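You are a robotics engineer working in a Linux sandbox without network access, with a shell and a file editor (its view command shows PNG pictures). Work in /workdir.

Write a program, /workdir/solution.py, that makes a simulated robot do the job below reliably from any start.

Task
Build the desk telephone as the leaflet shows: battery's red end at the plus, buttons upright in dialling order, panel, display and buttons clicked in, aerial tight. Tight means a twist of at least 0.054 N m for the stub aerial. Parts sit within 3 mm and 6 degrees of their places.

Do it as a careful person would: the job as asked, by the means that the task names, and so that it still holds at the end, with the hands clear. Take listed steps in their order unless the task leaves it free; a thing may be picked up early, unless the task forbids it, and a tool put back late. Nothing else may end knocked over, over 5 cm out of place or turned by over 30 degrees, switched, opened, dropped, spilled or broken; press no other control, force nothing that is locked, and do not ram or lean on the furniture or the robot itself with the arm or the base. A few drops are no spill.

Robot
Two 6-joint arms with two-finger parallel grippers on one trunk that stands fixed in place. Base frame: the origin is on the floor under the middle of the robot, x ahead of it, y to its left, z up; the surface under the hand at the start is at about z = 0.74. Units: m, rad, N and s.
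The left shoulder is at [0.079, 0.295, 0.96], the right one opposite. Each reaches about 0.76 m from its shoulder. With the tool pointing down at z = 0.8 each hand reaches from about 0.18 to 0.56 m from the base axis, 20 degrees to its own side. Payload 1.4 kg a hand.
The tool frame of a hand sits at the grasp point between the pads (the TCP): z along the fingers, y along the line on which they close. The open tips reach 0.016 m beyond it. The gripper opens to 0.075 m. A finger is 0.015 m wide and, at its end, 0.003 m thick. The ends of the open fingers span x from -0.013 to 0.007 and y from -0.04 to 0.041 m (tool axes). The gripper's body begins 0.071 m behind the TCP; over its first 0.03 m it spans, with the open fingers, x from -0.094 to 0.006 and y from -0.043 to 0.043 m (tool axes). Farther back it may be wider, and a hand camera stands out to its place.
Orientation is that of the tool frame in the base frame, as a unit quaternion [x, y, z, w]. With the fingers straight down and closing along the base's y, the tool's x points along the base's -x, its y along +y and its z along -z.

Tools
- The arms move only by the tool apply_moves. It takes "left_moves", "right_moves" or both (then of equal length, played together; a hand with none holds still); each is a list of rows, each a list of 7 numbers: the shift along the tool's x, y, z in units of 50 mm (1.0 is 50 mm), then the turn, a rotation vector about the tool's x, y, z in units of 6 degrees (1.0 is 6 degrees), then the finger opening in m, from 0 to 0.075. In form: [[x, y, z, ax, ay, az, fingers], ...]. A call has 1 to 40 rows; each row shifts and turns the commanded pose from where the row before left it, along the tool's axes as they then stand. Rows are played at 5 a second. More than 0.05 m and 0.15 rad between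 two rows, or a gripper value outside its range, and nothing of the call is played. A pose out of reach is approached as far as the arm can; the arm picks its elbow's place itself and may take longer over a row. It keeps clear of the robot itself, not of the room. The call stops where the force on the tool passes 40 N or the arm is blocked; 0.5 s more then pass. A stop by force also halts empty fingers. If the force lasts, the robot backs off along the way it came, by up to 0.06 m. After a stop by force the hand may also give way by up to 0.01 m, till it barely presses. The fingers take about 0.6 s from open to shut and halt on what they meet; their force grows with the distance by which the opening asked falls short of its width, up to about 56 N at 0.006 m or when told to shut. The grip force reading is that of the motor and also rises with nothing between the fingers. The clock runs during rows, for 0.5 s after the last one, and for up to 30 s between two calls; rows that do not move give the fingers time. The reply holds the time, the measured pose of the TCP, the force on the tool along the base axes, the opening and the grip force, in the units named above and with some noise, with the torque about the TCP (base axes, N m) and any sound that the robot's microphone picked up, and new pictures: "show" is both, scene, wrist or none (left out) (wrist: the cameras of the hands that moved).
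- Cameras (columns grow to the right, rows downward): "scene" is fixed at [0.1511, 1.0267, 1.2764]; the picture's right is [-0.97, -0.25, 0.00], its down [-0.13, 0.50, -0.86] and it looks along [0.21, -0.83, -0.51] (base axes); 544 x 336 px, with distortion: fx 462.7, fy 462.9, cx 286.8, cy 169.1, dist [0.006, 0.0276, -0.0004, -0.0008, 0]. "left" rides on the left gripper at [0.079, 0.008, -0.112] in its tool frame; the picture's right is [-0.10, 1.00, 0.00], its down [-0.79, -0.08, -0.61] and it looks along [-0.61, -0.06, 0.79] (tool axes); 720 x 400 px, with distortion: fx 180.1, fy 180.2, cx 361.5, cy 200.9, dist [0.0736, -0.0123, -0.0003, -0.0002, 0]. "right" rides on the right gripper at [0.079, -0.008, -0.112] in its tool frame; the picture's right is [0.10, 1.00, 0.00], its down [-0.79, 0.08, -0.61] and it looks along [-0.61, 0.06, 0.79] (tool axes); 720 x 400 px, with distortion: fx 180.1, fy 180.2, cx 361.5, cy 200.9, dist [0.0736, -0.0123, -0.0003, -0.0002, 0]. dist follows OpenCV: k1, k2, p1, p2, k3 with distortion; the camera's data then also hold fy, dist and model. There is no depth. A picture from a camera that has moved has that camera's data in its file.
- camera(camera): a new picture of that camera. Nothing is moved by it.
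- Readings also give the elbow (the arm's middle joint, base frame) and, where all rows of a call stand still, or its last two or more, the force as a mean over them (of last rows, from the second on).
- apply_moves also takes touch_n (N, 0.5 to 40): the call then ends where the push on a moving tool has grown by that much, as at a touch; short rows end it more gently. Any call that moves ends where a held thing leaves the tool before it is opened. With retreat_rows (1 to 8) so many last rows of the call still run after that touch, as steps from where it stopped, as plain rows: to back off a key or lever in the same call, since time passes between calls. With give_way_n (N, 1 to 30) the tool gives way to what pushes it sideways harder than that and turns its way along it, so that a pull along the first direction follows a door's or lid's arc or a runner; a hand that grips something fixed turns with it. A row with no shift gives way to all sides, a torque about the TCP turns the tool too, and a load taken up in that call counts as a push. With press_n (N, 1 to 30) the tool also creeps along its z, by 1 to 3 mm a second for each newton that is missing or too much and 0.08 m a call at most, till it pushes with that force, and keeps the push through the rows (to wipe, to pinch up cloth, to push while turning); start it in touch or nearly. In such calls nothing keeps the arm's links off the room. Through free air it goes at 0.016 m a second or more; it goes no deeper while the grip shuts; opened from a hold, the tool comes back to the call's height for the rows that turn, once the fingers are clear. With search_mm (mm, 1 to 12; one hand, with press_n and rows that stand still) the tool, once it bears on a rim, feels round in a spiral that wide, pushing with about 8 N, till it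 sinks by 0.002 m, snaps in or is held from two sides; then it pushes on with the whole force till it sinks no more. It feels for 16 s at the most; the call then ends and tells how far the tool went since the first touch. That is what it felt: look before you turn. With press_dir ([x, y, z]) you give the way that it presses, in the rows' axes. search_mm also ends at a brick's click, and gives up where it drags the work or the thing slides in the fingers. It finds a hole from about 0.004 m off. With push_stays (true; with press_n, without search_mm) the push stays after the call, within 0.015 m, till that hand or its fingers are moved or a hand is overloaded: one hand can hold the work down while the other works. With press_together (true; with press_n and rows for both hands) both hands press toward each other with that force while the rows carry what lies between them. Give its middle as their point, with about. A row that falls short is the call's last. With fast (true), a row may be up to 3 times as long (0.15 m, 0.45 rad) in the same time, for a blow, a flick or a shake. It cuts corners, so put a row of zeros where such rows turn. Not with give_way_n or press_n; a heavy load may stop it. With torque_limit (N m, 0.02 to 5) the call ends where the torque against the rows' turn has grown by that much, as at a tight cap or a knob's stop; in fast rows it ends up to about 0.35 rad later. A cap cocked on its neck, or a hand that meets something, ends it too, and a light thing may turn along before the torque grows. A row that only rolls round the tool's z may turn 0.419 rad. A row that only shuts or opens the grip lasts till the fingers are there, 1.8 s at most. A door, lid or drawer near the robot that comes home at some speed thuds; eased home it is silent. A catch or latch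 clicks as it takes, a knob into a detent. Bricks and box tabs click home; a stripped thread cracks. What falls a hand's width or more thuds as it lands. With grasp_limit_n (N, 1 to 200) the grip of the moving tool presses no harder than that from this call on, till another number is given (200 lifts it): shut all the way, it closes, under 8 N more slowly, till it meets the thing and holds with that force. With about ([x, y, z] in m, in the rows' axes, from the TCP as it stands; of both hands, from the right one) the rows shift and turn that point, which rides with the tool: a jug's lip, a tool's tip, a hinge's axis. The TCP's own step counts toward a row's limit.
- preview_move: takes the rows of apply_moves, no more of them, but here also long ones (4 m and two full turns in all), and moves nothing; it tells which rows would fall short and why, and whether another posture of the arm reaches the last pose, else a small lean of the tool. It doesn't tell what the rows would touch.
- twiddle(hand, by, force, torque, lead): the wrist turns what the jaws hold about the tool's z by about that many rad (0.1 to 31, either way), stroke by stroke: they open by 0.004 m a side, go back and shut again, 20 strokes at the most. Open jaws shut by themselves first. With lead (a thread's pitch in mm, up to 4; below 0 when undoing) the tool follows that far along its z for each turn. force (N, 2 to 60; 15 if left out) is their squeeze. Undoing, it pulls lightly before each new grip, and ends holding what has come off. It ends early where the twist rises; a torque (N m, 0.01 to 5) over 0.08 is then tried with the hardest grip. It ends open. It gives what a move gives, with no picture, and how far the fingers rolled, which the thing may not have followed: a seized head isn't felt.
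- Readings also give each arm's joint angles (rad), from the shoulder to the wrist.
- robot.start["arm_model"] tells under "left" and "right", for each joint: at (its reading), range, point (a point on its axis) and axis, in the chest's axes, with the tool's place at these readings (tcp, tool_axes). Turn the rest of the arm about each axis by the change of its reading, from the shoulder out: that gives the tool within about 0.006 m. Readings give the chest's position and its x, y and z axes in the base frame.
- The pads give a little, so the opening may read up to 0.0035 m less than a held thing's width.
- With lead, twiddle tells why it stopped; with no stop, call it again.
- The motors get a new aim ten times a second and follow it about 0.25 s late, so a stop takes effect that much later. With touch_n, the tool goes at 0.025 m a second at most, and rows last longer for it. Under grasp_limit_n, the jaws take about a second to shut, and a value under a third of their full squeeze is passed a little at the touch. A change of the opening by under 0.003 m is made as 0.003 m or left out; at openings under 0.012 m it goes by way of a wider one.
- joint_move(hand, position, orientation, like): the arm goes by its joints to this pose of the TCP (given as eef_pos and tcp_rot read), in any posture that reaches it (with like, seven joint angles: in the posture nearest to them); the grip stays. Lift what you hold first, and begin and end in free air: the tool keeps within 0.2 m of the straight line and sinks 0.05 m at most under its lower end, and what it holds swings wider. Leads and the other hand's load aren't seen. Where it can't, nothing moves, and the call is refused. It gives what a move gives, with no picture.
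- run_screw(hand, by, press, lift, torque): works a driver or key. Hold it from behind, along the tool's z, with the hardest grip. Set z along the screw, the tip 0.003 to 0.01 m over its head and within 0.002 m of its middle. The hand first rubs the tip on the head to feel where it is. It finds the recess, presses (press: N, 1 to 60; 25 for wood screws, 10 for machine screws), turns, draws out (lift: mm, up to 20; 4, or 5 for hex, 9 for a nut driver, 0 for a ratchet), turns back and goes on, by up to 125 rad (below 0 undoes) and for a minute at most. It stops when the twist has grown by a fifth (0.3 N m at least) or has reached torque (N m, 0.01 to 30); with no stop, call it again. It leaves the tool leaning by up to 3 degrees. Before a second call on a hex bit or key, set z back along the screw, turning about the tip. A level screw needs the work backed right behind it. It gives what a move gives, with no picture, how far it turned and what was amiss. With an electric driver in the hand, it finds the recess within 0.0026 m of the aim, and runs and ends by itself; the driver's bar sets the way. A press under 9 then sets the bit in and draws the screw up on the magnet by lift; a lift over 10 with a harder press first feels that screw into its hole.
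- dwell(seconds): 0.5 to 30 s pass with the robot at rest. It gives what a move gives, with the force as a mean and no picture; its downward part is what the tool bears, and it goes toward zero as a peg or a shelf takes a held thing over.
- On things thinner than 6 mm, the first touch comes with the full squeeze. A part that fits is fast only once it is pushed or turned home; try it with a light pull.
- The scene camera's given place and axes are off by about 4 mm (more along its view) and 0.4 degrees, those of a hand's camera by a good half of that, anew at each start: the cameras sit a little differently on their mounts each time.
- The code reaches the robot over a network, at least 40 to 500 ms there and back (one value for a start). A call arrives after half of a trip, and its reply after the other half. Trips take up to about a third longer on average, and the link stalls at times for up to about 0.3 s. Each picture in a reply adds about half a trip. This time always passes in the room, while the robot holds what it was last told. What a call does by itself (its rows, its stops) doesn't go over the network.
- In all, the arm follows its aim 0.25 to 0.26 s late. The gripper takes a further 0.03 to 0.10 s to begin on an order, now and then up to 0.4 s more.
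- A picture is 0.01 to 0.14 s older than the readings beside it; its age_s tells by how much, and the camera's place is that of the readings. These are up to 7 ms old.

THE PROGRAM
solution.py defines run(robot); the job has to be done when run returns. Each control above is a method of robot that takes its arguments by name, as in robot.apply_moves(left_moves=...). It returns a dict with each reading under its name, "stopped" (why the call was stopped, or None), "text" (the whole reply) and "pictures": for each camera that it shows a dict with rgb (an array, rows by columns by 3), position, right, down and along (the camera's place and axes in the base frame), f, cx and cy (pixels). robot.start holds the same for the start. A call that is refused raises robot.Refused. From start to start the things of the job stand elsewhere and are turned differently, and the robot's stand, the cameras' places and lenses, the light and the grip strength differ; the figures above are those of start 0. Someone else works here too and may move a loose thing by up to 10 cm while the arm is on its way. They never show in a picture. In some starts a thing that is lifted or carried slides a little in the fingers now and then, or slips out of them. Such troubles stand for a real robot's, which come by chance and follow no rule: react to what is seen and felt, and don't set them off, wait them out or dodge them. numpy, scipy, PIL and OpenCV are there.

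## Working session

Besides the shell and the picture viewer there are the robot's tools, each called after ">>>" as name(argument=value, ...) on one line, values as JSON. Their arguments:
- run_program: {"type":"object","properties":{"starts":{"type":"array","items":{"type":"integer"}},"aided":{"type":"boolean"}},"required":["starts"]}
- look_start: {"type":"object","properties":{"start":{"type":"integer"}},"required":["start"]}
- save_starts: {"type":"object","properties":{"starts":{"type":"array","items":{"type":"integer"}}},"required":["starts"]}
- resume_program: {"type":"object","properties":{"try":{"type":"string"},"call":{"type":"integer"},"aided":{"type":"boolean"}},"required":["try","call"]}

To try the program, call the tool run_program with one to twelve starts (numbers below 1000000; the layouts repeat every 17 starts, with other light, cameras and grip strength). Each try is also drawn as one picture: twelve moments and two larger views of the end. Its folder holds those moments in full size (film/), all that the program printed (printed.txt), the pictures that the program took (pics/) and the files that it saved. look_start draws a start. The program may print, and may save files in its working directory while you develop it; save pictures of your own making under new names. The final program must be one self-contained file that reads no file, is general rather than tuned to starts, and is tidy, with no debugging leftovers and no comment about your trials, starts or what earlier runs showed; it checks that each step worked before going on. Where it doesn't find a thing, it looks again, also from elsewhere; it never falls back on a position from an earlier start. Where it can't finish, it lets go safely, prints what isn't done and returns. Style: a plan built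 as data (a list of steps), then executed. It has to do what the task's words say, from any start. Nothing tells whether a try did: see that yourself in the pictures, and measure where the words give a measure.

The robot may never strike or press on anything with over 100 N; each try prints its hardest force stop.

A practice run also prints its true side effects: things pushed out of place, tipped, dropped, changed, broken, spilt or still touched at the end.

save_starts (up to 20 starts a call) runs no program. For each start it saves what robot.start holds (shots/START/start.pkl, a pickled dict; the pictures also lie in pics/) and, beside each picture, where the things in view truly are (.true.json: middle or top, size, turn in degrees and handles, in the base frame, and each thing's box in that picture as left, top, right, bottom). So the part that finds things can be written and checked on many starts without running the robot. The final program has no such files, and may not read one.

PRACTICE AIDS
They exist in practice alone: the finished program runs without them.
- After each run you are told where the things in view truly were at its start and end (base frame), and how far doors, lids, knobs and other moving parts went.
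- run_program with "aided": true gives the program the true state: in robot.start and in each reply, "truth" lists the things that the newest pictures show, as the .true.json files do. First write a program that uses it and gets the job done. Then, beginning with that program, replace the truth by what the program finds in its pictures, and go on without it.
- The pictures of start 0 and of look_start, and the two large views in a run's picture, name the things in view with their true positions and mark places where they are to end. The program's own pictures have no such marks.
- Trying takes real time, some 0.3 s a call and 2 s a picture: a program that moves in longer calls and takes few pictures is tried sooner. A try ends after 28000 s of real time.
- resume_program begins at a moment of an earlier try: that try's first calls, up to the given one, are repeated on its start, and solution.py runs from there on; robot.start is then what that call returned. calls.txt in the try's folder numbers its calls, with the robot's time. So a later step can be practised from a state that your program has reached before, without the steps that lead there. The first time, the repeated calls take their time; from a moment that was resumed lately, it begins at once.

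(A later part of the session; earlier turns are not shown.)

```bash
cd /workdir; cat src/g_parts.py src/h_arm.py src/i_room.py
```

```text
# ---------------------------------------------------------------- the parts (mm; origin at the bottom's middle)

MAT_TOP, MAT_THICKNESS = 0.746, 0.006
KEYS = {name: (-50 + 32 * column, 14 - 27 * row)
        for row, names in enumerate([["1", "2", "3", "call"], "456", "789", "*0#"])
        for column, name in enumerate(names)}


def mat_shape():
    shape = Shape(8.0)
    shape.box(-174.6, 174.6, -429.8, 429.8, -6, 0, edges=False)
    shape.loop(rectangle(0, 0, 349.2, 859.6), 0, (0, 1), (1, 0), ROUND, 0.5)
    shape.loop(rectangle(0, 0, 349.2, 859.6), -6, (0, -1), (1, 0), ROUND, 0.2)
    shape.loop(rectangle(0, 0, 336.2, 846.6), 0, (0, 1), (0, 1), LINE)
    return shape.done()


def base_shape():
    shape = Shape()
    shape.loop(rectangle(0, 0, 190, 180), 24, (0, 1), (1, 0))
    shape.loop(rectangle(0, 0, 190, 180), 0, (1, 0), (1, 0), weight=0.1)
    for x, y in rectangle(0, 0, 190, 180):
        shape.edge((x, y, 0), (x, y, 24), (x, 0, 0), (0, y, 0))
    shape.loop(rectangle(29, 0, 125.5, 173.5), 24, (0, 1), (-1, 0))
    shape.loop(rectangle(29, 0, 125.5, 173.5), 5, (0, 1), (-1, 0), HOLLOW, 0.5)
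    shape.ring(29, 0, 125.5, 173.5, 3.2, 0, 24)
    shape.box(-95, 95, -90, 90, 0, 5, edges=False)
    shape.box(-95, -34, -90, 90, 0, 16, edges=False)
    shape.box(-95, -34, -33.8, 33.8, 0, 24, edges=False)
    for y in (-59, 59):
        shape.pocket(-66, y, 45.4, 45.4, 24, 2.5)
        shape.loop(rectangle(-66, y, 45.4, 45.4), 16, (0, 1), (-1, 0), HOLLOW, 0.5)
        shape.ring(-66, y, 45.4, 45.4, 3, 0, 21.5)
        shape.ring(-66, y, 50.4, 50.4, 3.7, 0, 24)
    shape.mark(rectangle(2, -42, 52, 38), 9)
    shape.loop(rectangle(2, -42, 47, 33), 7.9, (-1, 1), (-1, 1))
    shape.mark(rectangle(58, -42, 44, 44), 9)
    shape.mark(circle(58, -42, 19.4, 32), 9)
    for x, y in itertools.product((-13, 71), (23, 65)):
        shape.lathe(x, y, [(4, 5), (4, 9)], foot=0)
    for x in (-14, 72):
        shape.lathe(x, 44, [(2, 5), (2, 14), (0.8, 16)], sides=12, foot=0)
    return shape.done()


def panel_shape():
    shape = Shape()
    shape.loop(rectangle(0, 0, 132, 180), 14, (0, 1), (1, 0))
    shape.loop(rectangle(0, 0, 132, 180), 4.4, (1, 0), (1, 0), weight=0.3)
    shape.box(-62, 62, -86, 86, 0, 4.4, edges=False)
    shape.box(-66, 66, -90, 90, 4.4, 7, edges=False)
    for x, y in KEYS.values():
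        shape.pocket(x, y, 20.6, 14.6, 14, 1.2)
        shape.loop(rectangle(x, y, 20.6, 14.6), 7, (0, 1), (-1, 0), HOLLOW, 0.5)
    for y0, y1 in ((-90, -74.3), (-59.7, -47.3), (-32.7, -20.3), (-5.7, 6.7), (21.3, 90)):
        shape.box(-66, 66, y0, y1, 7, 13, edges=False)
    for x0, x1, y1 in ((-66, -60.3, 22), (-39.7, -28.3, 22), (-7.7, 3.7, 22), (24.3, 35.7, 22), (56.3, 66, 22),
                       (35, 57, 6.7)):
        shape.box(x0, x1, -90, y1, 7, 13, edges=False)
    shape.loop(rectangle(-14, 60, 88, 40), 24, (0, 1), (1, 0))
    shape.loop(rectangle(-14, 60, 88, 40), 14, (0, 1), (1, 0), HOLLOW, 0.5)
    shape.pocket(-14, 60, 80.7, 32.7, 24, 1.3)
    shape.loop(rectangle(-14, 60, 80.7, 32.7), 14, (0, 1), (-1, 0), HOLLOW, 0.5)
    shape.ring(-14, 60, 80.7, 32.7, 3.6, 13, 22.9)
    shape.lathe(50, 74, [(3, 13), (3, 20), (2, 21)], sides=12, foot=0)
    return shape.done()


def battery_shape():
    shape = Shape(2.0)
    shape.box(-23, 23, -16, 16, 0, 12, foot=0.3)
    shape.edge((8.3, -16, 12), (8.3, 16, 12), UP, UP)
    return shape.done()


def speaker_shape():
    shape = Shape(2.0)
    shape.lathe(0, 0, [(18, 0), (18, 3.7)], sides=24, foot=0.5)
    shape.lathe(0, 0, [(11, 3.7), (11, 14)], sides=20, foot=0.1)
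    return shape.done()


def board_shape():
    shape = Shape()
    shape.box(-50, 50, -28, 28, 0, 1.6, foot=0.3)
    shape.box(-17, 17, -14, 14, 1.6, 10.6, foot=0.1)
    for x in (-43, 43):
        shape.mark(circle(x, 0, 2.7, 8), 1.6, 0.7)
    return shape.done()


def display_shape():
    shape = Shape()
    shape.box(-40, 40, -16, 16, 0, 18, foot=0.3)
    shape.mark(rectangle(0, 3.8, 72.7, 20.3), 18)
    shape.mark(rectangle(0, -10.3, 31.7, 3.3), 18)
    return shape.done()


def button_shape():
    shape = Shape(1.5)
    shape.box(-10, 10, -7, 7, 0, 17)
    return shape.done()


def aerial_shape():
    shape = Shape(2.0)
    shape.lathe(0, 0, [(9.2, 0), (9.2, 14)], sides=20)
    shape.lathe(0, 0, [(7.1, 14), (6.5, 67)], sides=20, foot=0)
    return shape.done()


def handset_shape():
    shape = Shape()
    for y in (-59, 59):
        shape.rounded(-22.1, 22.1, y - 22.1, y + 22.1, 0, 27, 4.9, foot=0.3)
    shape.rounded(-19, 19, -76.2, 76.2, 19.6, 36, 5.9)
    return shape.done()


def rails_shape():
    shape = Shape()
    shape.box(-50, 50, -28, 28, -8, 0)
    return shape.done()


def spot_shape():
    shape = Shape()
    shape.box(-1, 1, -1, 1, -1, 0)
    return shape.done()


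def seat(x, y, z):
    return shift(x * MM, y * MM, z * MM)


def grips(tip, closing, width, pitches, cost=0.0, back=0.0, floor=-99.0):
    """Ways to hold a part, each as (the tool's pose in the part's frame, the width between the fingers, a cost).

    The fingertips lie round the point `tip`, drawn `back` along the fingers and kept above `floor`, and close along
    the part's axis `closing`. At pitch 0 they come from above; a greater pitch leans the hand toward its camera.
    """
    down = {"x": spin("z", 90), "y": spin("z", 0), "z": spin("x", 90)}[closing] @ spin("y", 180)
    return [(seat(*tip[:2], max(tip[2], floor + 6.4 * abs(np.sin(pitch * DEG)))) @ down @ spin("z", flip)
             @ spin("y", -pitch) @ shift(z=-TIP - back * MM), width * MM, cost) for flip in (0, 180) for pitch in pitches]


class Kind:
    """What parts of one sort have in common.

    `paint` lists patches (middle and size, in mm) with their tint, and `sides` the ways they may lie, each with the
    height where their outline is crispest. Turned about their upright by one of the `twins` (degrees), they are as
    before. They may be let go on the mat while they still lean by `slack` degrees.
    """

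    def __init__(self, shape, ways, paint=(), sides=(), twins=(0,), slack=0):
        self.shape, self.sides = shape, sides
        ways = [(tool, width, cost) for tool, width, cost in ways
                if shape.distance(apply(tool, hand_points(75)[1])).min() > 0.008
                and (not width or shape.distance(apply(tool, hand_points(round(width / MM))[0])).min() > 0)]
        self.tools, self.widths, self.costs = map(np.array, zip(*ways))
        self.twins = np.array([spin("z", degrees) for degrees in twins])
        self.paint = [((middle + grid(*[(-0.5, 0, 0.5)] * 3) * size) * MM, tint) for middle, size, tint in paint]
        tips = self.tools @ shift(z=TIP)
        between = np.linalg.inv(tips)[:, None] @ tips
        tilts = np.degrees(np.arccos(np.clip(between[..., 2, 2], -1, 1)))
        tilts[(between[..., 1, 1] < 0.999) | (abs(between[..., :3, 3]).max(-1) > 0.002) | (tilts > slack + 1)] = np.inf
        self.neighbours, self.tilts = np.argsort(tilts)[:, :5], np.sort(tilts)[:, :5]


LEANS, ALL_ROUND, UPRIGHT = range(-30, 41, 10), range(-180, 180, 10), np.eye(4)
MAT = mat_shape()
BASE = Kind(base_shape(), grips((-64.4, 0, 12), "x", 61.3, LEANS, 0.3) + grips((93.4, 0, 10), "x", 3.3, LEANS, 0.2)
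            + grips((0, 88.4, 10), "y", 3.3, LEANS) + grips((0, -88.4, 11), "y", 3.3, LEANS),
            [((0, 0, 15), (160, 150, 0), PALE)], [(UPRIGHT, 24)])
PANEL = Kind(panel_shape(), grips((-8, 60, 16.5), "y", 40, LEANS, floor=15)
             + grips((28.2, 60, 16.5), "x", 3.6, LEANS, 0.5, floor=15),
             [((0, 0, 14), (110, 160, 0), DARK)], [(UPRIGHT, 14)])
BATTERY = Kind(battery_shape(), grips((0, 0, 6.5), "y", 32, LEANS) + grips((0, 0, 6.5), "x", 46, LEANS, 0.1),
               [((-7, 0, 12), (26, 25, 0), GREEN), ((16, 0, 12), (8, 24, 0), RED)], [(UPRIGHT, 12)], slack=10)
SPEAKER = Kind(speaker_shape(), grips((0, 0, 7), "y", 22, LEANS, floor=5),
               [((0, 0, 14), (10, 10, 0), OTHER), ((0, 0, 4), (22, 22, 0), OTHER)], [(UPRIGHT, 3)], range(0, 360, 15), 10)
BOARD = Kind(board_shape(), grips((0, 0, 5.3), "y", 28, LEANS, floor=3.8)
             + grips((0, 0, 5), "x", 34, LEANS, 0.05, floor=3),
             [((side * 35, 0, 1.6), (20, 44, 0), GREEN) for side in (-1, 1)], [(shift(z=0.008), 9), (UPRIGHT, 3)],
             slack=10)
DISPLAY = Kind(display_shape(), grips((0, 0, 12.5), "y", 32, LEANS, floor=11.7),
               [((0, 4, 18), (60, 12, 0), PALE)] + [((side * 28, -11, 18), (14, 4, 0), DARK) for side in (-1, 1)],
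               [(UPRIGHT, 17)], slack=10)
BUTTON = Kind(button_shape(), grips((0, 0, 8.5), "x", 20, ALL_ROUND, 0.0, 1.5)
              + grips((0, 0, 8.5), "y", 14, ALL_ROUND, 0.05, 1.5) + grips((0, 0, 8.5), "z", 17, ALL_ROUND, 0.1, 1.5),
              [((0, 0, 8.5), (16, 10, 13), BRIGHT)], [(UPRIGHT, 17), (spin("x", 90), 14), (spin("y", 90), 20)], slack=20)
AERIAL = Kind(aerial_shape(), grips((0, 0, 35), "x", 13.6, [0]) + grips((0, 0, 38), "x", 13.6, [-55, -45, 45, 55])
              + grips((0, 0, 32), "x", 13.8, [-125, -110, -90, -70, 70, 90, 110, 125], 0.0, -3.0),
              [((0, 0, 34), (6, 6, 58), DARK)], [(spin("x", 92.5), 9), (UPRIGHT, 9)], range(0, 360, 15))
HANDSET = Kind(handset_shape(), [way for y, width in ((0, 38), (-20, 38), (20, 38), (-50, 44.2), (50, 44.2))
                                 for way in grips((0, y, 14), "x", width, LEANS, abs(y) / 60, floor=13)],
               [((0, 0, 36), (24, 140, 0), PALE)], [(UPRIGHT, 29)], (0, 180))
CASED = Kind(BASE.shape.joined(PANEL.shape, seat(29, 0, 19.8)), grips((-91.8, 59, 18), "x", 6.3, [0]),
             [((-64, 0, 24), (50, 160, 0), PALE), ((29, 0, 34), (120, 160, 0), DARK)], [(UPRIGHT, 29)])
SPOT = Kind(spot_shape(), grips((0, 0, 0), "y", 0, LEANS, floor=0), twins=range(0, 180, 15))


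class Part(Body):
    """A part with its `seat` in the base's frame, which it enters `depth` (mm) before it is home.

    One that clicks in has a `spot` to press on. A loose one is `perched` on other things, or else lies `raised` so far
    over the mat; one that has `fallen` may be anywhere. `misses` counts the pictures in a row that have not borne it
    out, `fumbles` the times that the fingers have failed to take it, and `screwed` how far (rad) it is screwed on.
    """

    def __init__(self, name, kind, place=None, depth=0, spot=None):
        super().__init__(kind.shape, None)
        self.name, self.kind, self.seat, self.depth, self.spot = name, kind, place, depth * MM, spot
        self.fitted, self.perched, self.raised, self.leeway = False, False, 0.0, None
        self.misses, self.fumbles, self.screwed, self.last_seen, self.fallen = 0, 0, 0.0, None, False
        self.evidence, self.margins = np.zeros((len(KEYS), 4)), (0, 0)

    def lose(self, near):
        """Forgets where the part is and how it lies, but for a point that it should be near."""
        self.T, self.last_seen, self.misses = None, near, 0
        self.fallen |= self.perched
        self.evidence, self.margins = 0 * self.evidence, (0, 0)

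    def trust(self, within):
        """Lets the part count as a landmark that lies `within` so many mm of where it is believed."""
        A = lever(pose(self.middle), self.T)
        self.leeway = A @ spread(within, within * MM / max(self.shape.radius, 0.03) / DEG) @ A.T


def all_parts():
    parts = [Part("base", BASE), Part("speaker", SPEAKER, seat(58, -42, 5), 4),
             Part("battery", BATTERY, seat(2, -42, 5), 4), Part("board", BOARD, seat(29, 44, 9), 7),
             Part("panel", PANEL, seat(29, 0, 19.8), 4.4, seat(-2, 0.5, 14)),
             Part("display", DISPLAY, seat(15, 60, 33.8), 10, seat(0, 0, 18)),
             Part("aerial", AERIAL, seat(79, 74, 35.3), 5.5), Part("handset", HANDSET, seat(-66, 0, 16), 8)]
    parts += [Part("button " + key, BUTTON, seat(29 + x, y, 26.8), 7, seat(0, 0, 17)) for key, (x, y) in KEYS.items()]
    return {part.name: part for part in parts}


# ---------------------------------------------------------------- moving an arm

RESTS = {"left": flat_pose(0.24, 0.45, 1.0, 30) @ spin("y", 180), "right": shift(0.25, -0.31, 1.0) @ spin("y", 180)}
SWAYS = [(3, 0), (-3, 0), (0, 3), (0, -3), (4, -3), (4, 3), (-4, 3), (-4, -3)]  # mm along the tool's x and y


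class Trouble(Exception):
    """A step did not go as it should."""


class Halted(Trouble):
    """A move was stopped on its way."""


class Sounds(list):
    """The words for what has been heard since a part was last taken up."""

    @property
    def clicked(self):
        return self.count("snap") + self.count("click") > self.count("pop")


def tool_reading(reply, side):
    return pose(reply[side + "_eef_pos"], Rotation.from_quat(reply[side + "_tcp_rot"]).as_matrix())


class Arm:
    """One arm. `T` is where its tool truly is; `read` and `aim` are its measured and its commanded pose.

    The part that is `held` by its `grip` lies at `hold` in the tool's frame, where pictures show it with `clearness`.
    """

    def __init__(self, robot, side, sounds):
        start = robot.start
        self.robot, self.side, self.sounds = robot, side, sounds
        self.chain = Chain(start["arm_model"][side], pose(start["chest position"], np.array(start["chest axes"]).T))
        self.calibration = Calibration(self.chain)
        self.take(start)
        self.aim, self.opening = self.read, OPEN
        self.mount = inverse(self.read) @ View(start["pictures"][side]).T
        self.held = self.hold = self.grip = self.clearness = None
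        self.mat_tone = np.log([90, 120, 155])

    def take(self, reply):
        self.reply = reply
        self.read = tool_reading(reply, self.side)
        self.sounds += re.findall("[a-z]+", reply.get("heard") or "")
        self.width = reply[self.side + "_width"]
        self.push = reply.get(self.side + "_mean force", reply[self.side + "_force"])[2]

    @property
    def T(self):
        return self.calibration.truth(self.read)[0]

    @property
    def holding(self):
        return self.held is not None and self.width > max(self.held.kind.widths[self.grip] - 0.006, 0.0012)

    def own_view(self, view):
        """A picture of this hand's camera in the tool's frame, where only the gripper hides anything."""
        own = view.from_hand(self.mount)
        own.blockers = [Body(gripper(round(self.width / MM)), np.eye(4))]
        return own

    def fit_held(self, view, hold, doubt=None):
        """Fits the held part to a picture, given how it may lie off a hold, about the pinch. Also returns the support."""
        pinch = lever(shift(z=TIP / 2), hold)
        body = Body(self.held.shape, hold, None if doubt is None else pinch @ doubt @ pinch.T)
        support = adjust([self.own_view(view)], [body], (1,) if doubt is None else (3, 2, 1.5, 1, 1))[0][0]
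        return body.T, support

    def watch_held(self, view, slides=range(13)):
        """Keeps the known hold unless the picture clearly shows that the part has slid or pivoted between the jaws.

        It may have slid down by one of the `slides` (mm). It pivots only under its weight, unless it may have been
        pushed up. Returns whether the part shows at all.
        """
        own, shape, before = self.own_view(view), self.held.shape, self.fit_held(view, self.hold)[1]
        downward = np.r_[-self.T[2, :3] * [1, 0, 1], 0, 0, 0] * MM
        doubt = spread(0.3, [0.4, 2, 0.4]) + 4 * np.outer(downward, downward)
        hold, after = self.fit_held(view, self.hold, doubt)
        if slides and after < 0.75 * self.clearness:
            options, shown = [], len(own.seen(Body(shape, self.hold)))
            for pitch in np.arange(-20, 21) * 2:
                body = Body(shape, shift(z=TIP / 2) @ spin("y", pitch) @ shift(z=-TIP / 2) @ self.hold)
                sinking = (body.middle - apply(self.hold, shape.middle)) @ downward[:3] / MM
                if min(slides) < 0 or sinking >= 0.008 * abs(pitch) * DEG:
                    scores, amount = agreement([own], body, np.outer(slides, downward), 12)
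                    options += [(score / amount, 0.006 * abs(pitch) + 0.01 * abs(slide), nudge(body.T, slide * downward))
                                for score, slide in zip(scores, slides)]
            merit = after + 0.1
            for _, oddness, guess in sorted(options, key=lambda option: option[1] - option[0])[:4]:
                other, support = self.fit_held(view, guess, doubt + spread([0.7, 0, 0.7], 0))
                support *= min(1.0, len(own.seen(Body(shape, other))) / max(1, shown))
                if support - oddness > merit:
                    hold, after, merit = other, support, support - oddness
        moved = own.project(apply(hold, shape.points)) - own.project(apply(self.hold, shape.points))
        note('      held %.2f -> %.2f' % (before, after), mmdeg(gap(hold, self.hold)), '%.2f' % ((after - before) * np.sqrt(2 * np.mean(moved ** 2))))  #D
        if after > before + 0.1 and (after - before) * np.sqrt(2 * np.mean(moved ** 2)) > 0.4:
            self.hold = hold
        return max(before, after) > min(0.3, 0.5 * self.clearness)

    def command(self, aims, rest=0, **options):
        """Leads the commanded pose through the aims, in straight lines, and stays for `rest` rows."""
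        rows = []
        for aim in aims:
            start, change = self.aim, gap(aim, self.aim)
            count = int(max(1, np.ceil(np.linalg.norm(change[:3]) / 0.047), np.ceil(np.linalg.norm(change[3:]) / 0.14)))
            for k in range(count):
                step = inverse(self.aim) @ nudge(start, change * (k + 1) / count)
                along, about = step[:3, 3].round(4), rotvec(step).round(4)
                rows.append([*(along / 0.05).tolist(), *(about / (6 * DEG)).tolist(), self.opening])
                self.aim = self.aim @ pose(along, rotation(about))
        rows += [[0, 0, 0, 0, 0, 0, self.opening]] * rest
        for first in range(0, len(rows), 40):
            self.take(self.robot.apply_moves(**{self.side + "_moves": rows[first:first + 40]}, **options))
            if self.reply["stopped"] or any("out of reach" in key for key in self.reply):
                note('   SHORT', mmdeg(gap(self.aim, self.read)), extra(self.reply))  #D
                far, self.aim = apart(self.aim, self.read, 25, 7), self.read
                if self.reply["stopped"] or far or first + 40 < len(rows):
                    raise Halted(f"the {self.side} arm was held up: {self.reply['stopped'] or 'out of reach'}")
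            if self.held and not self.holding:
                raise Trouble(f"the {self.held.name} has left the fingers")

    def mend_aim(self):
        """In free air: allows for rows that the robot has cut short, which leaves its aim about where the tool is."""
        if apart(self.aim, self.read, 11, 3.5):
            note('   MEND', mmdeg(gap(self.aim, self.read)))  #D
            self.aim = self.read

    def set_fingers(self, opening, rest=3):
        self.opening = float(np.clip(opening, 0, OPEN))
        self.command([], rest)

    def step(self, T, rise=0.0, rest=2):
        """Moves the aim by what lies between the tool and a true pose nearby.

        With `rise` it comes down from that far above, so that the joints' friction acts alike every time.
        """
        target = self.calibration.reading(T)
        if self.chain.solve(target)[1] < -0.12:
            raise Trouble(f"the {self.side} arm can't reach there")
        aim = nudge(self.aim, gap(target, self.read))
        if np.linalg.norm(gap(aim, target)[:3]) > 0.022:
            raise Trouble(f"something is in the {self.side} hand's way")
        self.command([shift(z=rise * share) @ aim for share in ((1, 1, 0.75, 0.5, 0.25, 0) if rise else (0,))], rest)

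    def within_reach(self, T):
        """T, or where the arm has no room for that, T with the tool leaning a little to or from the shoulder."""
        sideways = unit(np.cross(UP, T[:3, 3] - self.chain.points[0]))
        poses = np.array([nudge(T, np.r_[0, 0, 0, lean * DEG * sideways]) for lean in (0, -2, 2, -4, 4, -7, 7, -11, 11)])
        return poses[np.minimum(self.calibration.postures(poses)[1], 0.03).argmax()]

    def lift(self, height):
        goal = self.calibration.reading(self.within_reach(shift(z=height) @ self.T))
        try:
            self.command([goal])
        except Halted:
            if self.held or "left the tool" not in str(self.reply["stopped"]):
                raise
            self.command([goal])

    def error(self, T, point):
        """By how much a point of the tool has still to move to be where it is at T."""
        return apply(T, point) - apply(self.T, point)

    def settle(self, T, within=1.0, turn=1.0, point=(0, 0, TIP), tries=6):
        """Corrects till a point of the tool is `within` so many mm of where it is at T, and the tool within `turn`
        degrees. Returns whether it got there."""
        for attempt in range(tries + 1):
            error = self.error(T, point)
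            askew = np.linalg.norm(gap(T, self.T)[3:]) > turn * DEG and attempt < tries / 2
            if not askew and np.linalg.norm(error * [1, 1, 0.5]) < within * MM * (1 + 0.1 * attempt):
                return True
            if attempt < tries:
                sideways = unit(np.cross(UP, self.T[:3, 3] - self.chain.points[0]))
                held_back = (error - sideways * (sideways @ error)) * (0.4 if np.linalg.norm(error) < 0.004 else 0)
                self.step(shift(*-held_back) @ (T if askew else shift(*error) @ self.T), 0.008)
                if self.push > 12:
                    raise Trouble(f"the {self.side} hand came down on something")
        return False

    def press(self, force):
        """Pushes down in steps, up to that force or till something clicks."""
        start, depth = self.aim, 0.0
        downward = gap(self.calibration.reading(shift(z=-0.01) @ self.T), self.read) / 0.01
        while not self.sounds.clicked and self.push < force - 1 and depth < 0.035:
            depth += np.clip((force - self.push) / 3000, 0.0015, 0.004)
            self.command([nudge(start, downward * depth)], 3)
            note('      press %.1f' % (depth / MM), self.reply.get(self.side + '_mean force'), (self.T[:3, 3] / MM).round(1), extra(self.reply))  #D

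    def feel(self, seat, is_in):
        """Bears on what the held part has met, and sways toward its seat and then to one side after another, till
        its offset from the seat says that it `is_in`."""
        def offset():
            return (self.T @ self.hold - seat)[:3, 3]

        self.press(8)
        homeward, swayed = -offset() * [1, 1, 0], np.zeros(3)
        sways = apply(spin("z", yaw_of(self.T)), np.c_[SWAYS, np.zeros(len(SWAYS))] * MM)
        for sway in (unit(homeward) * min(np.linalg.norm(homeward) + 0.003, 0.006), *sways):
            if self.sounds.clicked or is_in(offset()):
                break
            self.command([shift(*sway - swayed + (self.push - 7) / 2500 * UP) @ self.aim], 2)
            note('      sway', sway / MM, self.reply.get(self.side + '_mean force'), (offset() / MM).round(1), extra(self.reply))  #D
            swayed = sway
            self.press(7)
        if swayed.any():
            self.command([shift(*-swayed / 2) @ self.aim], 2)

    def ease(self):
        """Takes back most of a push, but never so much that the hand pulls."""
        if self.push > 5:
            self.command([nudge(self.read, gap(self.aim, self.read) * 4 / self.push)], 2)


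# ---------------------------------------------------------------- keeping clear of things

STAND = 0.16, 0.857  # how far ahead and how high the robot's own platform reaches


class Relief:
    """How high things stand over each millimetre of the table, also with every thing grown sideways."""

    size = np.array([1100, 1500])
    growths = {"exact": 0, "fine": 2, "coarse": 11, "links": 45}

    def __init__(self, mat, bodies, columns=()):
        self.origin = mat.T[:2, 3] - [0.6, 0.75]
        ahead, left = np.ix_(*(self.origin[k] + np.arange(self.size[k]) * MM for k in (0, 1)))
        x, y = ahead - mat.T[0, 3], left - mat.T[1, 3]
        table = np.where((abs(x) < 0.175) & (abs(y) < 0.43), MAT_TOP, MAT_TOP - MAT_THICKNESS)
        leaflet = np.clip((x - 0.21) * 1.75, 0, 0.28) * (abs(y) < 0.22)
        wall, clutter, stand = 2.0 * (y < -0.565), 0.12 * (y > 0.58), 0.12 * ((ahead < STAND[0]) & (abs(left) < 0.44))
        heights = (table + leaflet + wall + clutter + stand).astype(np.float32)
        outlines = [apply(body.T, corners) for body in bodies for corners in body.shape.corners] + list(columns)
        for corners in sorted(outlines, key=lambda points: points[:, 2].max()):
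            cv2.fillConvexPoly(heights, cv2.convexHull(np.array(self.cells(corners)[::-1], np.int32).T.copy()),
                               float(corners[:, 2].max()))
        self.maps = {name: cv2.dilate(heights, np.ones((2 * grow + 1,) * 2, np.uint8))
                     for name, grow in self.growths.items()}

    def cells(self, points):
        return tuple(np.clip(np.rint((points[..., k] - self.origin[k]) / MM), 0, self.size[k] - 1).astype(np.int32)
                     for k in (0, 1))

    def over(self, name, poses, points):
        """For each pose, the least height of the points (given in its axes) over what is below them."""
        placed = (points.astype(np.float32) @ poses[:, :3, :3].transpose(0, 2, 1).astype(np.float32)
                  + poses[:, None, :3, 3].astype(np.float32))
        return (placed[..., 2] - self.maps[name][self.cells(placed)]).min(1)

    def links_clear(self, chain, q):
        frames, spots = chain.links(q), chain.points
        least = [self.over("links", frames[link], np.array(points)) for link, points in (
            (3, np.linspace(spots[2], spots[3], 5)), (4, [spots[3], 2 * spots[4] - chain.wrist]),
            (6, [chain.wrist, (2 * chain.wrist + chain.tool[:3, 3]) / 3]))]
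        return np.min(least, axis=0) - 0.045

    def clearance(self, arm, tools, q, opening, fine=True):
        """How high each of the tool's poses keeps the arm over everything, less the margins its bulkier parts need."""
        fingers, body = hand_points(round(opening / MM))
        read = arm.chain.forward(q)
        corners = body @ read[:, :3, :3].transpose(0, 2, 1) + read[:, None, :3, 3]
        off_stand = np.linalg.norm(np.maximum(corners[..., ::2] - STAND, 0), axis=-1).min(1) - 0.02
        return np.min([self.over("fine" if fine else "coarse", tools, fingers), self.over("coarse", tools, body) - 0.004,
                       self.links_clear(arm.chain, q), off_stand], axis=0)
```

```bash
cd /workdir; cat src/l_route.py src/n_skills.py src/o_plan.py
```

```text
# ---------------------------------------------------------------- choosing grips, and places to grip anew

HOVER = 0.03
SPANS = range(30, 106, 15)
Hop = collections.namedtuple("Hop", "cost arm start grip end release")


class Stuck(Trouble):
    """No grip will do for a part as it lies."""


def effort(world, arm, relief, kind, poses, spare, seated=False):
    """For each pose of a part and each of its grips, what it costs the arm to hold it so (inf where it can't).

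    The fingers are taken to stand `spare` (m) wider than the part.
    """
    tools = poses[:, None] @ kind.tools
    lean = np.degrees(np.arccos(np.clip(-tools[..., 2, 2], -1, 1)))
    steepest = 60 if kind is AERIAL and not seated else 46 if not seated else 2 if kind is AERIAL else 32
    steepest, costs = steepest + 4 * world.daring * (steepest > 2), np.full(lean.shape, np.inf)
    rise = shift(z=0.055 / (1 + world.daring) if kind is AERIAL and seated else HOVER)
    for width in np.unique(kind.widths):
        index = np.nonzero((lean < steepest) & (abs(tools[..., 2, 1]) < 0.4) & (kind.widths == width))
        q, room = arm.calibration.postures(tools[index])
        room += 0.04 * world.daring
        index, q, room = tuple(i[room > 0.02] for i in index), q[room > 0.02], room[room > 0.02]
        if len(q):
            room = np.minimum(room, arm.calibration.postures(rise @ tools[index])[1] + 0.04 * world.daring)
            free = relief.clearance(arm, tools[index], q, min(OPEN, width + spare)) + 0.0015 * world.daring
            cost = ((1.0 if seated else 0.4) * (lean[index] / 40) ** 2 + 8 * np.maximum(0, 0.25 - room) ** 2
                    + 0.3 * np.maximum(0, 1 - free / 0.004) + kind.costs[index[1]])
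            costs[index] = np.where((room > 0.01) & (free > (-0.001 if seated else 0.0005)), cost, np.inf)
    return costs


def free_places(world, relief, part):
    """Poses on the mat where the part can be set down: as it lies now, or on a side that is nearer to upright."""
    shape = part.shape
    now = laid_flat(shape, part.T)
    sides = [laid_flat(shape, T) for T in (np.eye(4), spin("x", 90), spin("x", -90))]
    sides = [now] * int(now[2, 2] < 0.5) + sides[:3 if now[2, 2] < -0.5 else 1]
    step, turn = (0.025, 20) if part.kind in (BUTTON, AERIAL, SPEAKER) else (0.015, 15)
    spots = grid(np.arange(-0.15, 0.1, step), np.arange(-0.405, 0.41, step)) + world.mat.T[:2, 3]
    turns = np.array([spin("z", yaw) for yaw in range(0, 360, turn)])
    poses = (np.array([shift(x, y, MAT_TOP) for x, y in spots])[:, None] @ turns).reshape(-1, 4, 4)
    places = []
    for side in sides:
        side = shift(*-apply(side, shape.middle)[:2]) @ side
        outline = apply(side, grid(*(np.linspace(a, b, 2 + int((b - a) / 0.02)) for a, b in zip(shape.low, shape.high))))
        outline = np.unique(np.round(outline * [1, 1, 0], 4), axis=0)
        borne = outline * (0.4 if part.kind in (BOARD, DISPLAY) else 1.0)
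        corners = borne @ poses[:, :3, :3].transpose(0, 2, 1) + poses[:, None, :3, 3] - world.mat.T[:3, 3]
        on_mat = (abs(corners[..., :2]) < MAT.high[:2] + (0.006 if part is world.phone else -0.008)).all((1, 2))
        places.append(poses[on_mat & (relief.over("coarse", poses, outline) > -MM)] @ shift(z=-MAT_TOP) @ side)
    return np.concatenate(places)


def toppling(kind, costs):
    """Setting-down costs, given that a part may be let go leaning a little. Also returns the grips to pose by."""
    options = costs[:, kind.neighbours] + kind.tilts / 40
    return options.min(2), kind.neighbours[np.arange(costs.shape[1]), options.argmin(2)]


def first_hop(world, part, goal, seated=True):
    """The first of the fewest and easiest carries that bring a part to a goal.

    `start` and `end` are the part's poses before and after the carry. `release` is None if that ends at
    the goal, else the grip whose tool pose is used to set the part down.
    """
    kind, arms = part.kind, list(world.arms.values())
    reliefs = [world.relief(arm, but=[part]) for arm in arms]
    starts, goals = part.T @ kind.twins, goal @ kind.twins

    def table(poses, spare, seated=False):
        return np.array([effort(world, arm, relief, kind, poses, spare, seated) for arm, relief in zip(arms, reliefs)])

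    picking, ending = table(starts, 0.012), table(goals, 0.004, seated)
    if not np.isfinite(ending.min()):
        raise Trouble(f"no hand gets at the place for the {part.name}")
    holding, ends, releases = ending.min(1), goals[ending.argmin(1)], np.full(ending.shape[::2], -1)
    if (picking.min(1) + holding).min() > 1.8:
        places = free_places(world, world.relief(None, but=[part]), part)
        spots = places[:, :2, 3]
        detour = np.linalg.norm(spots - part.T[:2, 3], axis=1) + np.linalg.norm(spots - goal[:2, 3], axis=1)
        crowded = reliefs[0].maps["links"][reliefs[0].cells(places[:, :3, 3])] > MAT_TOP + MM
        taking = table(places, 0.012)
        setting, posed = map(np.array, zip(*(toppling(kind, costs) for costs in taking)))
        for _ in range(3):
            onward = (taking + holding[:, None]).min((0, 2))
            if len(kind.twins) > 2:
                spot = np.unique(spots.round(3), axis=0, return_inverse=True)[1]
                onward = minimum(onward, spot, spot)
            total = setting + (onward + 1.0 + detour + 0.15 * crowded)[:, None]
            best, better = total.argmin(1), total.min(1) < holding
            holding = np.minimum(holding, total.min(1))
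            ends[better] = places[best[better]]
            releases[better] = np.take_along_axis(posed, best[:, None], 1)[:, 0][better]
    total = picking + holding[:, None]
    a, twin, grip = np.unravel_index(total.argmin(), total.shape)
    if not np.isfinite(total.min()):
        raise Stuck(f"no way is open to move the {part.name}")
    return Hop(total.min(), arms[a], starts[twin], grip, ends[a, grip], releases[a, grip] if releases[a, grip] >= 0 else None)


def stroke_efforts(world, arm, relief, seats):
    """For strokes of each of the `SPANS`, each pose of the aerial's seat and each of its twins, taken clockwise: what
    it costs the arm to turn the aerial on from there."""
    poses = (seats[:, None] @ AERIAL.twins[::-1]).reshape(-1, 4, 4)
    costs = effort(world, arm, relief, AERIAL, poses, 0.018, True)[:, 0].reshape(len(seats), -1)
    return np.array([np.max([np.roll(costs, -k, axis=1) for k in range(span // 15 + 1)], axis=0) + 45 / (span - 10)
                     for span in SPANS])


def bench_place(world):
    """The place for the base where the hands get at all the seats most easily, or None if it is best left alone."""
    phone, arms = world.phone, list(world.arms.values())
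    bare = Relief(world.mat, [])
    places = np.concatenate([[phone.T], free_places(world, world.relief(None, but=[phone]), phone)])
    costs = np.min([stroke_efforts(world, arm, bare, places @ world.parts["aerial"].seat)[1:].min((0, 2))
                    for arm in arms], axis=0)
    for name in ("speaker", "battery", "board", "panel", "display", "handset",
                 "button 1", "button call", "button *", "button #"):
        part, open_ = world.parts[name], np.isfinite(costs)
        weight = 3 if part.kind is BUTTON else 1
        seats = places[open_] @ part.seat
        twins = part.kind.twins[::max(1, len(part.kind.twins) // 8)]
        efforts = np.array([[effort(world, arm, bare, part.kind, seats @ twin, 0.004, True).min(1) for twin in twins]
                            for arm in arms])
        costs[open_] += weight * efforts.min((0, 1))
    note('bench', len(places), 'now %.2f' % costs[0], 'best', np.sort(costs)[:3])  #D
    costs[1:] += 0.7 + np.linalg.norm(places[1:, :2, 3] - phone.T[:2, 3], axis=1)
    order = np.argsort(costs)
    firsts = np.unique([round(yaw_of(T)) for T in places[order]], return_index=True)[1]
    best, board = (np.inf, 0), world.parts["board"]
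    for k in order[np.sort(firsts)][:10]:
        if costs[k] >= best[0]:
            break
        try:
            cost = costs[k] + (first_hop(world, phone, places[k], False).cost if k else 0)
            phone.T = places[k]
            best = min(best, (cost + first_hop(world, board, phone.T @ board.seat).cost, k))
            note('   choice', k, places[k][:2, 3], round(yaw_of(places[k])), round(costs[k], 2), round(cost, 2), best)  #D
        except Trouble:
            continue
        finally:
            phone.T = places[0]
    k = best[1] if np.isfinite(best[0]) else order[0]
    return places[k] if k else None


# ---------------------------------------------------------------- taking, setting down and fitting

TIGHT = 0.085  # the twist (N m) that the aerial is given, safely over the 0.054 asked for
THREAD = 6 * np.pi  # about how far (rad) it turns till then
RUN_UP = 4


def overlap_of(part, T, tool):
    """How far the fingers reach down past the top of a part at T."""
    return apply(T, part.shape.hull)[:, 2].max() - apply(tool, hand_points(0)[0])[:, 2].min()


def headroom(part, T, tool):
    """How far the tool has to rise for the fingers to be well above a part at T."""
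    return max(HOVER, overlap_of(part, T, tool) + 0.02)


def roomy(world, arm, tool, opening):
    """An opening of the fingers, widened as far as they have room at that pose of the tool."""
    relief = world.relief(arm)
    free = np.array([relief.over("fine", tool[None], hand_points(round(opening / MM) + more)[0])[0]
                     for more in range(0, 21, 4)])
    steps = np.argmin(np.r_[free > min(free[0] - 0.0002, 0.002), False])
    return min(OPEN, opening + 0.004 * max(steps - 2, 0))


def reach_for(world, arm, part, grip, opening):
    """Brings the open fingers round a lying part, with the tool at `grip` in the part's frame.

    They keep well inside the board's edges, which overhang its rails.
    """
    clear_way(world, arm)
    arm.opening = opening if part.kind is BOARD else roomy(world, arm, part.T @ grip, opening)
    world.travel(arm, shift(z=headroom(part, part.T, part.T @ grip)) @ part.T @ grip)
    before = part.T
    support = world.refit(part, [world.look(arm)], as_before=True)
    note(' take', part.name, arm.side, 'lean %.0f' % angle_between(arm.T[:3, 2], -UP), 'sup %.2f' % support, mmdeg(gap(part.T, before)))  #D
    part.misses = 1
    if support < 0.45:
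        part.T = before
        raise Trouble(f"the {part.name} is not where it was")
    goal = shift(z=0.0015 * (part.fumbles % 2)) @ part.T @ grip
    part.fumbles += 1
    above = shift(z=overlap_of(part, part.T, goal) + 0.002) @ goal
    arm.step(above)
    arm.settle(above, 2.0, 1.2)
    arm.step(goal)
    arm.settle(goal, 1.3, 1.5)


def take(world, part, hop):
    """Grips a lying part, learns how it sits in the fingers and lifts it a little."""
    arm, width, grip = hop.arm, part.kind.widths[hop.grip], part.kind.tools[hop.grip]
    part.T = hop.start
    world.sounds.clear()
    reach_for(world, arm, part, grip, width + (0.03 if part.kind is AERIAL and part.T[2, 2] > 0.9 else 0.012))
    e = mmdeg(gap(arm.T, part.T @ grip))  #D
    arm.set_fingers(0, 4)
    if not -0.004 < arm.width - width < 0.0015:
        raise Trouble(f"the fingers missed the {part.name}")
    view = world.look(arm)
    off = gap(inverse(arm.T) @ part.T @ grip, np.eye(4)) * [1, 0, 1, 0, 1, 0]
    arm.held, arm.grip, arm.hold = part, hop.grip, nudge(np.eye(4), off) @ inverse(grip)
    level = np.r_[np.cross(arm.T[2, :3], [0, 1, 0]), 0, 0, 0] * 1.5 * MM
    H = arm.hold  #D
    upright = np.r_[arm.T[2, :3], 0, 0, 0] * np.sqrt(arm.calibration.truth(arm.read)[1][2, 2])
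    arm.hold, arm.clearness = arm.fit_held(view, arm.hold,
                                           spread(0.3, 0.4) + np.outer(level, level) + np.outer(upright, upright))
    note('   grip', e, 'w %.1f' % (arm.width / MM), 'sup %.2f' % arm.clearness, mmdeg(gap(arm.hold, H)), 'sz %.2f' % (arm.calibration.truth(arm.read)[1][2, 2] ** .5 / MM))  #D
    if arm.clearness < 0.36 and part.fumbles < 3:
        let_go(world, arm, 0.012)
        raise Trouble(f"the {part.name} sits badly in the fingers")
    part.fumbles, part.fallen = 0, False
    arm.lift(0.025)


def let_go(world, arm, spare):
    part = arm.held
    opening = max(arm.width, part.kind.widths[arm.grip]) + spare + 0.018 * (part.kind is AERIAL)
    opening = roomy(world, arm, arm.T, opening)
    arm.ease()
    arm.held = None
    arm.set_fingers(opening)
    arm.lift(headroom(part, arm.T @ arm.hold, arm.T))


def set_down(world, arm, tool):
    """Sets the held part down on the mat, with the tool about at that pose, and sees how it has come to lie."""
    part = arm.held

    def resting(T):
        lowest = min(apply(T @ arm.hold, part.shape.hull)[:, 2].min(), apply(T, hand_points(0)[0])[:, 2].min())
        return shift(z=MAT_TOP - lowest) @ T

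    world.travel(arm, shift(z=0.02) @ resting(tool))
    arm.watch_held(world.look(arm))
    arm.step(shift(z=0.004) @ resting(tool))
    if arm.push < 10:
        arm.step(shift(z=-0.0005) @ resting(arm.T))
    note('   put', 'z %.1f' % ((arm.T[2, 3] - resting(arm.T)[2, 3]) / MM), arm.push, 'tilt %.0f' % angle_between((arm.T @ arm.hold)[:3, 2], UP))  #D
    part.T, part.perched, part.raised, part.misses = laid_flat(part.shape, arm.T @ arm.hold), False, 0.0, 1
    part.trust(4)
    let_go(world, arm, 0.012)
    if part.T[2, 2] > 0.5:
        best = part.evidence.max(1, keepdims=True)
        part.evidence, part.margins = np.maximum(part.evidence, best - CERTAIN / 2), (0, 0)
    view, before = world.look(arm), part.T
    support = world.refit(part, [view])
    part.misses = int(support < 0.5)
    note('   lies %.2f' % support, mmdeg(gap(part.T, before)))  #D


def turn_in_place(world, part):
    """Pinches a long part askew where no hand can take it squarely, and turns it to point at that hand's shoulder."""
    arms, kind, middle = list(world.arms.values()), part.kind, part.middle

    def about(degrees):
        return shift(*middle) @ spin("z", degrees) @ shift(*-middle)

    skews = np.repeat([-45, -35, -25, -15, 15, 25, 35, 45], len(kind.twins))
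    poses = np.array([about(skew) for skew in skews]) @ part.T @ np.tile(kind.twins, (8, 1, 1))
    costs = np.array([effort(world, arm, world.relief(arm, but=[part]), kind, poses, 0.04) for arm in arms])
    costs += abs(skews[:, None]) / 100
    if not np.isfinite(costs.min()):
        raise Trouble(f"no hand can get at the {part.name}")
    a, k, grip = np.unravel_index(costs.argmin(), costs.shape)
    arm, outward = arms[a], middle - arms[a].chain.points[0]
    reach_for(world, arm, part, inverse(part.T) @ poses[k] @ kind.tools[grip], kind.widths[grip] + 0.04)
    arm.set_fingers(0, 5)
    turn = wrap(np.degrees(np.arctan2(outward[1], outward[0])) - yaw_of(arm.T), 180) + 0.2 * skews[k]
    note('   turn', skews[k], turn, arm.width, kind.widths[grip])  #D
    part.lose(middle)
    part.fumbles, start = 0, arm.T
    for share in (0.3, 0.6, 0.9, 1):
        arm.step(shift(z=0.004 * (share < 1)) @ about(share * turn) @ start, rest=1)
    arm.set_fingers(arm.width + 0.02)
    arm.lift(0.05)


def insert(world, arm, place):
    """Brings the held part to its place in the phone's frame."""
    part, phone = arm.held, world.phone
    home = min(part.depth - 0.0022, 0.003)

    def above(height):
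        return shift(z=height) @ phone.T @ place @ inverse(arm.hold)

    def is_in(off, slack=0.0):
        return (off[2] < min(home + slack, part.depth - 0.0015)
                and np.hypot(*off[:2]) < np.clip(part.depth - off[2] - 0.001, 0.002, 0.0045))

    def sight(pushed=False):
        if not arm.watch_held(world.look(arm), range(-8 * pushed, 13)):
            raise Trouble(f"the {part.name} is no longer seen in the fingers")
        if phone.misses:
            raise Trouble("the base is not where it was")
        note('    sight off', mmdeg(gap(arm.T @ arm.hold, phone.T @ place)), 'push', arm.push)  #D

    world.travel(arm, above(part.depth + 0.016))
    sight()
    for attempt in range(5):
        arm.step(above(part.depth + 0.005), 0.008 * (attempt > 0))
        sight(attempt > 0)
        n = world.robot.n  #D
        arm.settle(above(part.depth + 0.003), 0.6, 0.8, arm.hold[:3, 3])
        note('    settled in', world.robot.n - n, mmdeg(gap(arm.T @ arm.hold, above(part.depth + 0.003) @ arm.hold)))  #D
        arm.step(shift(z=arm.error(above(part.depth - 0.0055), arm.hold[:3, 3])[2]) @ arm.T)
        note('    kin', mmdeg(gap(arm.T @ arm.hold, above(0) @ arm.hold)), extra(arm.reply))  #D
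        arm.feel(phone.T @ place, is_in)
        if world.sounds.clicked:
            return
        view, hold = world.look(arm, False), arm.hold
        arm.watch_held(view, () if attempt % 2 else range(-8, 1))
        off = gap(view.T @ inverse(arm.mount) @ arm.hold, phone.T @ place)
        note('    sight off', mmdeg(off), 'push', arm.push)  #D
        if world.sounds.clicked or is_in(off, 0.0005 + 0.0007 * attempt):
            return
        arm.hold = hold
        arm.lift(max(0.012, part.depth + 0.006 - off[2]))
    raise Trouble(f"the {part.name} does not go in")


def leave(world, part, arm):
    """Lets go of a part in its seat and makes sure, if need be from several sides, that it has stayed there."""
    phone = world.phone
    part.T, part.perched = phone.T @ part.seat, True
    part.trust(3)
    let_go(world, arm, 0.007)
    views = [world.look(arm)]
    while True:
        part.T = phone.T @ part.seat
        support = world.refit(part, views, 4)
        off = np.sqrt(3 * np.mean(apply(part.T - phone.T @ part.seat, part.shape.points) ** 2))
        note('   done', part.name, '%.2f' % support, mmdeg(gap(part.T, phone.T @ part.seat)), '%.1f' % (off / MM), world.sounds)  #D
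        if world.sounds.clicked or support > BORNE_OUT and off < 0.0027:
            return
        view = look_at(world, part.middle[None], before=views) if len(views) < 3 else None
        if not view:
            part.misses = int(support < 0.5)
            raise Trouble(f"the {part.name} has not stayed in its seat")
        views.append(view)


def click_in(world, part):
    """Presses on a part in its seat with the shut fingertips till it clicks."""
    arms, poses = list(world.arms.values()), world.phone.T @ part.seat @ part.spot @ SPOT.twins
    reliefs = [world.relief(arm, but=[part]) for arm in arms]
    costs = np.array([effort(world, arm, relief, SPOT, poses, 0.0, True) for arm, relief in zip(arms, reliefs)])
    if not np.isfinite(costs.min()):
        raise Trouble(f"no hand can press on the {part.name}")
    a, twin, grip = np.unravel_index(costs.argmin(), costs.shape)
    arm, touch = arms[a], inverse(world.phone.T) @ poses[twin] @ SPOT.tools[grip]
    clear_way(world, arm)
    arm.opening = 0.0
    world.travel(arm, shift(z=HOVER) @ world.phone.T @ touch)
    for force in (28, 35):
        world.look(arm)
        arm.step(shift(z=0.012) @ world.phone.T @ touch)
        arm.settle(shift(z=0.007) @ world.phone.T @ touch, 1.5, 3)
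        arm.step(shift(z=-0.006) @ arm.T)
        arm.press(force)
        arm.lift(HOVER)
        if world.sounds.clicked:
            return
    raise Trouble(f"the {part.name} does not click in")


def widest_stroke(world, aerial):
    """The arm that has most room to turn the aerial, and its tool's poses in the phone's frame, in clockwise order."""
    arms, seats = list(world.arms.values()), (world.phone.T @ aerial.seat)[None]
    costs = np.array([stroke_efforts(world, arm, world.relief(arm), seats)[:, 0] for arm in arms])
    if not np.isfinite(costs.min()):
        raise Trouble("no hand can turn the aerial")
    a, span, twin = np.unravel_index(costs.argmin(), costs.shape)
    note('  strokes', arms[a].side, SPANS[span], costs.min())  #D
    first = aerial.seat @ AERIAL.twins[::-1][twin]
    return arms[a], [first @ spin("z", -degrees) @ AERIAL.tools[0] for degrees in np.arange(0, SPANS[span] + 1, 2.5)]


def stroke(world, arm, tools, lag):
    """Grips the aerial afresh and turns it slowly through the tool's poses, but no farther than till it is tight.

    The open fingers first run up through a few of the poses, so that the joints' friction is steady when the twist is
    felt. `lag`, by which the aim has to lead there, is kept up to date. Returns how far (rad) the aerial has turned,
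    and whether the twist stopped it.
    """
    phone = world.phone

    def aims(poses):
        return [nudge(arm.calibration.reading(phone.T @ tool), lag) for tool in poses]

    for _ in range(4):
        turn = wrap(yaw_of(arm.T) - yaw_of(phone.T @ tools[0]))
        arm.command(aims([tools[0] @ spin("z", -share * turn) for share in (0.75, 0.5, 0.25)] + tools[:RUN_UP + 1]))
        world.look(arm)
        error = arm.error(phone.T @ tools[RUN_UP], (0, 0, TIP))
        note('   run up', (error / MM).round(1))  #D
        if np.linalg.norm(error * [1, 1, 0.5]) < 0.002:
            break
        lag[:3] += 0.8 * error
    arm.set_fingers(0, 4)
    if abs(arm.width - AERIAL.widths[0]) > 0.004:
        raise Trouble("the fingers missed the aerial")
    start, stopped = arm.T, False
    t0 = arm.reply[arm.side + '_wrist_torque'][2]  #D
    try:
        arm.command(aims(tools[RUN_UP + 1:]), torque_limit=TIGHT)
    except Halted:
        stopped = "torque" in str(arm.reply["stopped"])
    turned = wrap(yaw_of(start) - yaw_of(arm.T)) * DEG
    note('   stroke', '%.2f' % turned, '%.1f' % (world.parts['aerial'].screwed + turned), arm.width, t0, arm.reply[arm.side + '_wrist_torque'][2], arm.reply[arm.side + '_force'], str(arm.reply['stopped'])[:18], world.sounds)  #D
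    arm.set_fingers(AERIAL.widths[0] + 0.018)
    return turned, stopped


def screw_on(world):
    """Turns the aerial down on its stud, stroke by stroke, till several fresh grips in a row can turn it no farther."""
    aerial, phone = world.parts["aerial"], world.phone
    account(world)
    arm, tools = widest_stroke(world, aerial)
    rise, middle = shift(z=headroom(aerial, aerial.seat, tools[0])), tools[len(tools) // 2]
    clear_way(world, arm)
    arm.opening = AERIAL.widths[0] + 0.03
    world.travel(arm, rise @ phone.T @ middle)
    world.look(arm)
    arm.step(rise @ phone.T @ middle)
    arm.step(phone.T @ middle)
    lag, balks = gap(arm.aim, arm.read), 0
    for _ in range(15 + 600 // (len(tools) - RUN_UP)):
        turned, stopped = stroke(world, arm, tools, lag)
        aerial.screwed += turned
        balks = balks + 1 if stopped and turned < 0.2 else 0
        if balks >= (3 if aerial.screwed > THREAD - 1 else 6):
            return arm.lift(rise[2, 3])
    raise Trouble("the aerial does not come tight")


def put_aside(world, arm):
    """Sets the held part down at the nearest free place, or else where it was taken from."""
    part = arm.held
    arm.lift(0.025)
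    tool, part.T = part.T @ inverse(arm.hold), arm.T @ arm.hold
    places = free_places(world, world.relief(None), part)
    if len(places):
        costs, grips = toppling(part.kind, effort(world, arm, world.relief(arm), part.kind, places, 0.012))
        costs = costs[:, arm.grip] + np.linalg.norm(places[:, :2, 3] - part.T[:2, 3], axis=1)
        if np.isfinite(costs.min()):
            tool = places[costs.argmin()] @ part.kind.tools[grips[costs.argmin(), arm.grip]]
    set_down(world, arm, tool)


def recover(world):
    """Frees the hands after trouble: what they still hold is set down, and what they have lost counts as astray."""
    for arm in world.arms.values():
        if arm.held and world.sounds.clicked:
            let_go(world, arm, 0.007)
        elif arm.holding:
            put_aside(world, arm)
        elif arm.held:
            part, arm.held = arm.held, None
            part.fallen = True
            part.lose(apply(arm.T @ arm.hold, part.shape.middle))
        if arm.T[2, 3] < MAT_TOP + 0.1:
            arm.ease()
            arm.set_fingers(max(arm.opening, arm.width + 0.008))
            arm.lift(0.04)


# ---------------------------------------------------------------- the job

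def place_base(world):
    """Sets the base where the hands get at all its seats."""
    account(world)
    base, goal = world.phone, bench_place(world)
    for _ in range(4 * (goal is not None)):
        hop = first_hop(world, base, goal, False)
        take(world, base, hop)
        set_down(world, hop.arm, hop.end @ base.kind.tools[hop.grip if hop.release is None else hop.release])
        account(world)
        if hop.release is None:
            return


def seat_part(world, name):
    """Brings a part into its seat, by way of as many fresh grips as that takes."""
    for _ in range(8):
        account(world)
        if world.parts[name].kind is BUTTON:
            study(world, name)
        part = world.parts[name]
        try:
            hop = first_hop(world, part, world.phone.T @ part.seat)
        except Stuck:
            turn_in_place(world, part)
            continue
        note('hop', name, '%.2f' % hop.cost, hop.release, np.round(part.margins))  #D
        place = inverse(world.phone.T) @ hop.end
        take(world, part, hop)
        if hop.release is None:
            insert(world, hop.arm, place)
            if part.spot is not None:
                hop.arm.press(24)
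            return leave(world, part, hop.arm)
        set_down(world, hop.arm, hop.end @ part.kind.tools[hop.release])
    raise Trouble(f"the {name} does not come to lie as it is needed")


def fit(world, name):
    """Seats a part and, if it is of the sort that clicks in, sees that it does. Once it has, it is left alone."""
    if not world.sounds.clicked:
        seat_part(world, name)
    part = world.parts[name]
    if part.spot is not None and not world.sounds.clicked:
        click_in(world, part)
    world.join(part)


def withdraw(world):
    recover(world)
    for arm in world.arms.values():
        world.travel(arm, RESTS[arm.side])


Step = collections.namedtuple("Step", "title action arguments", defaults=[()])
PLAN = [Step("find the parts", survey), Step("set the base in place", place_base),
        *(Step(f"fit the {name}", fit, (name,)) for name in ("speaker", "battery", "board", "panel", "display")),
        *(Step(f"fit button {key}", fit, ("button " + key,)) for key in ["call", *"123456789*0#"]),
        Step("stand the aerial on its stud", fit, ("aerial",)), Step("screw the aerial tight", screw_on),
        Step("lay the handset in its cradle", fit, ("handset",)), Step("take the hands clear", withdraw)]


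def carry_out(world, step):
    """Tries a step a few times, freeing the hands in between. Returns whether it is done."""
    for attempt in range(9):
        world.daring = attempt // 3
        try:
            if attempt:
                recover(world)
            step.action(world, *step.arguments)
            return True
        except (Trouble, world.robot.Refused) as trouble:
            print(f"Trouble on the way to {step.title}: {trouble}.")
            note('TROUBLE', step.title, trouble)  #D
    return False


def run(robot):
    world = World(robot)
    for done, step in enumerate(PLAN):
        if not carry_out(world, step):
            carry_out(world, PLAN[-1])
            print("Not done:", "; ".join(step.title for step in PLAN[done:]))
            return
    print("The telephone is built.")
```

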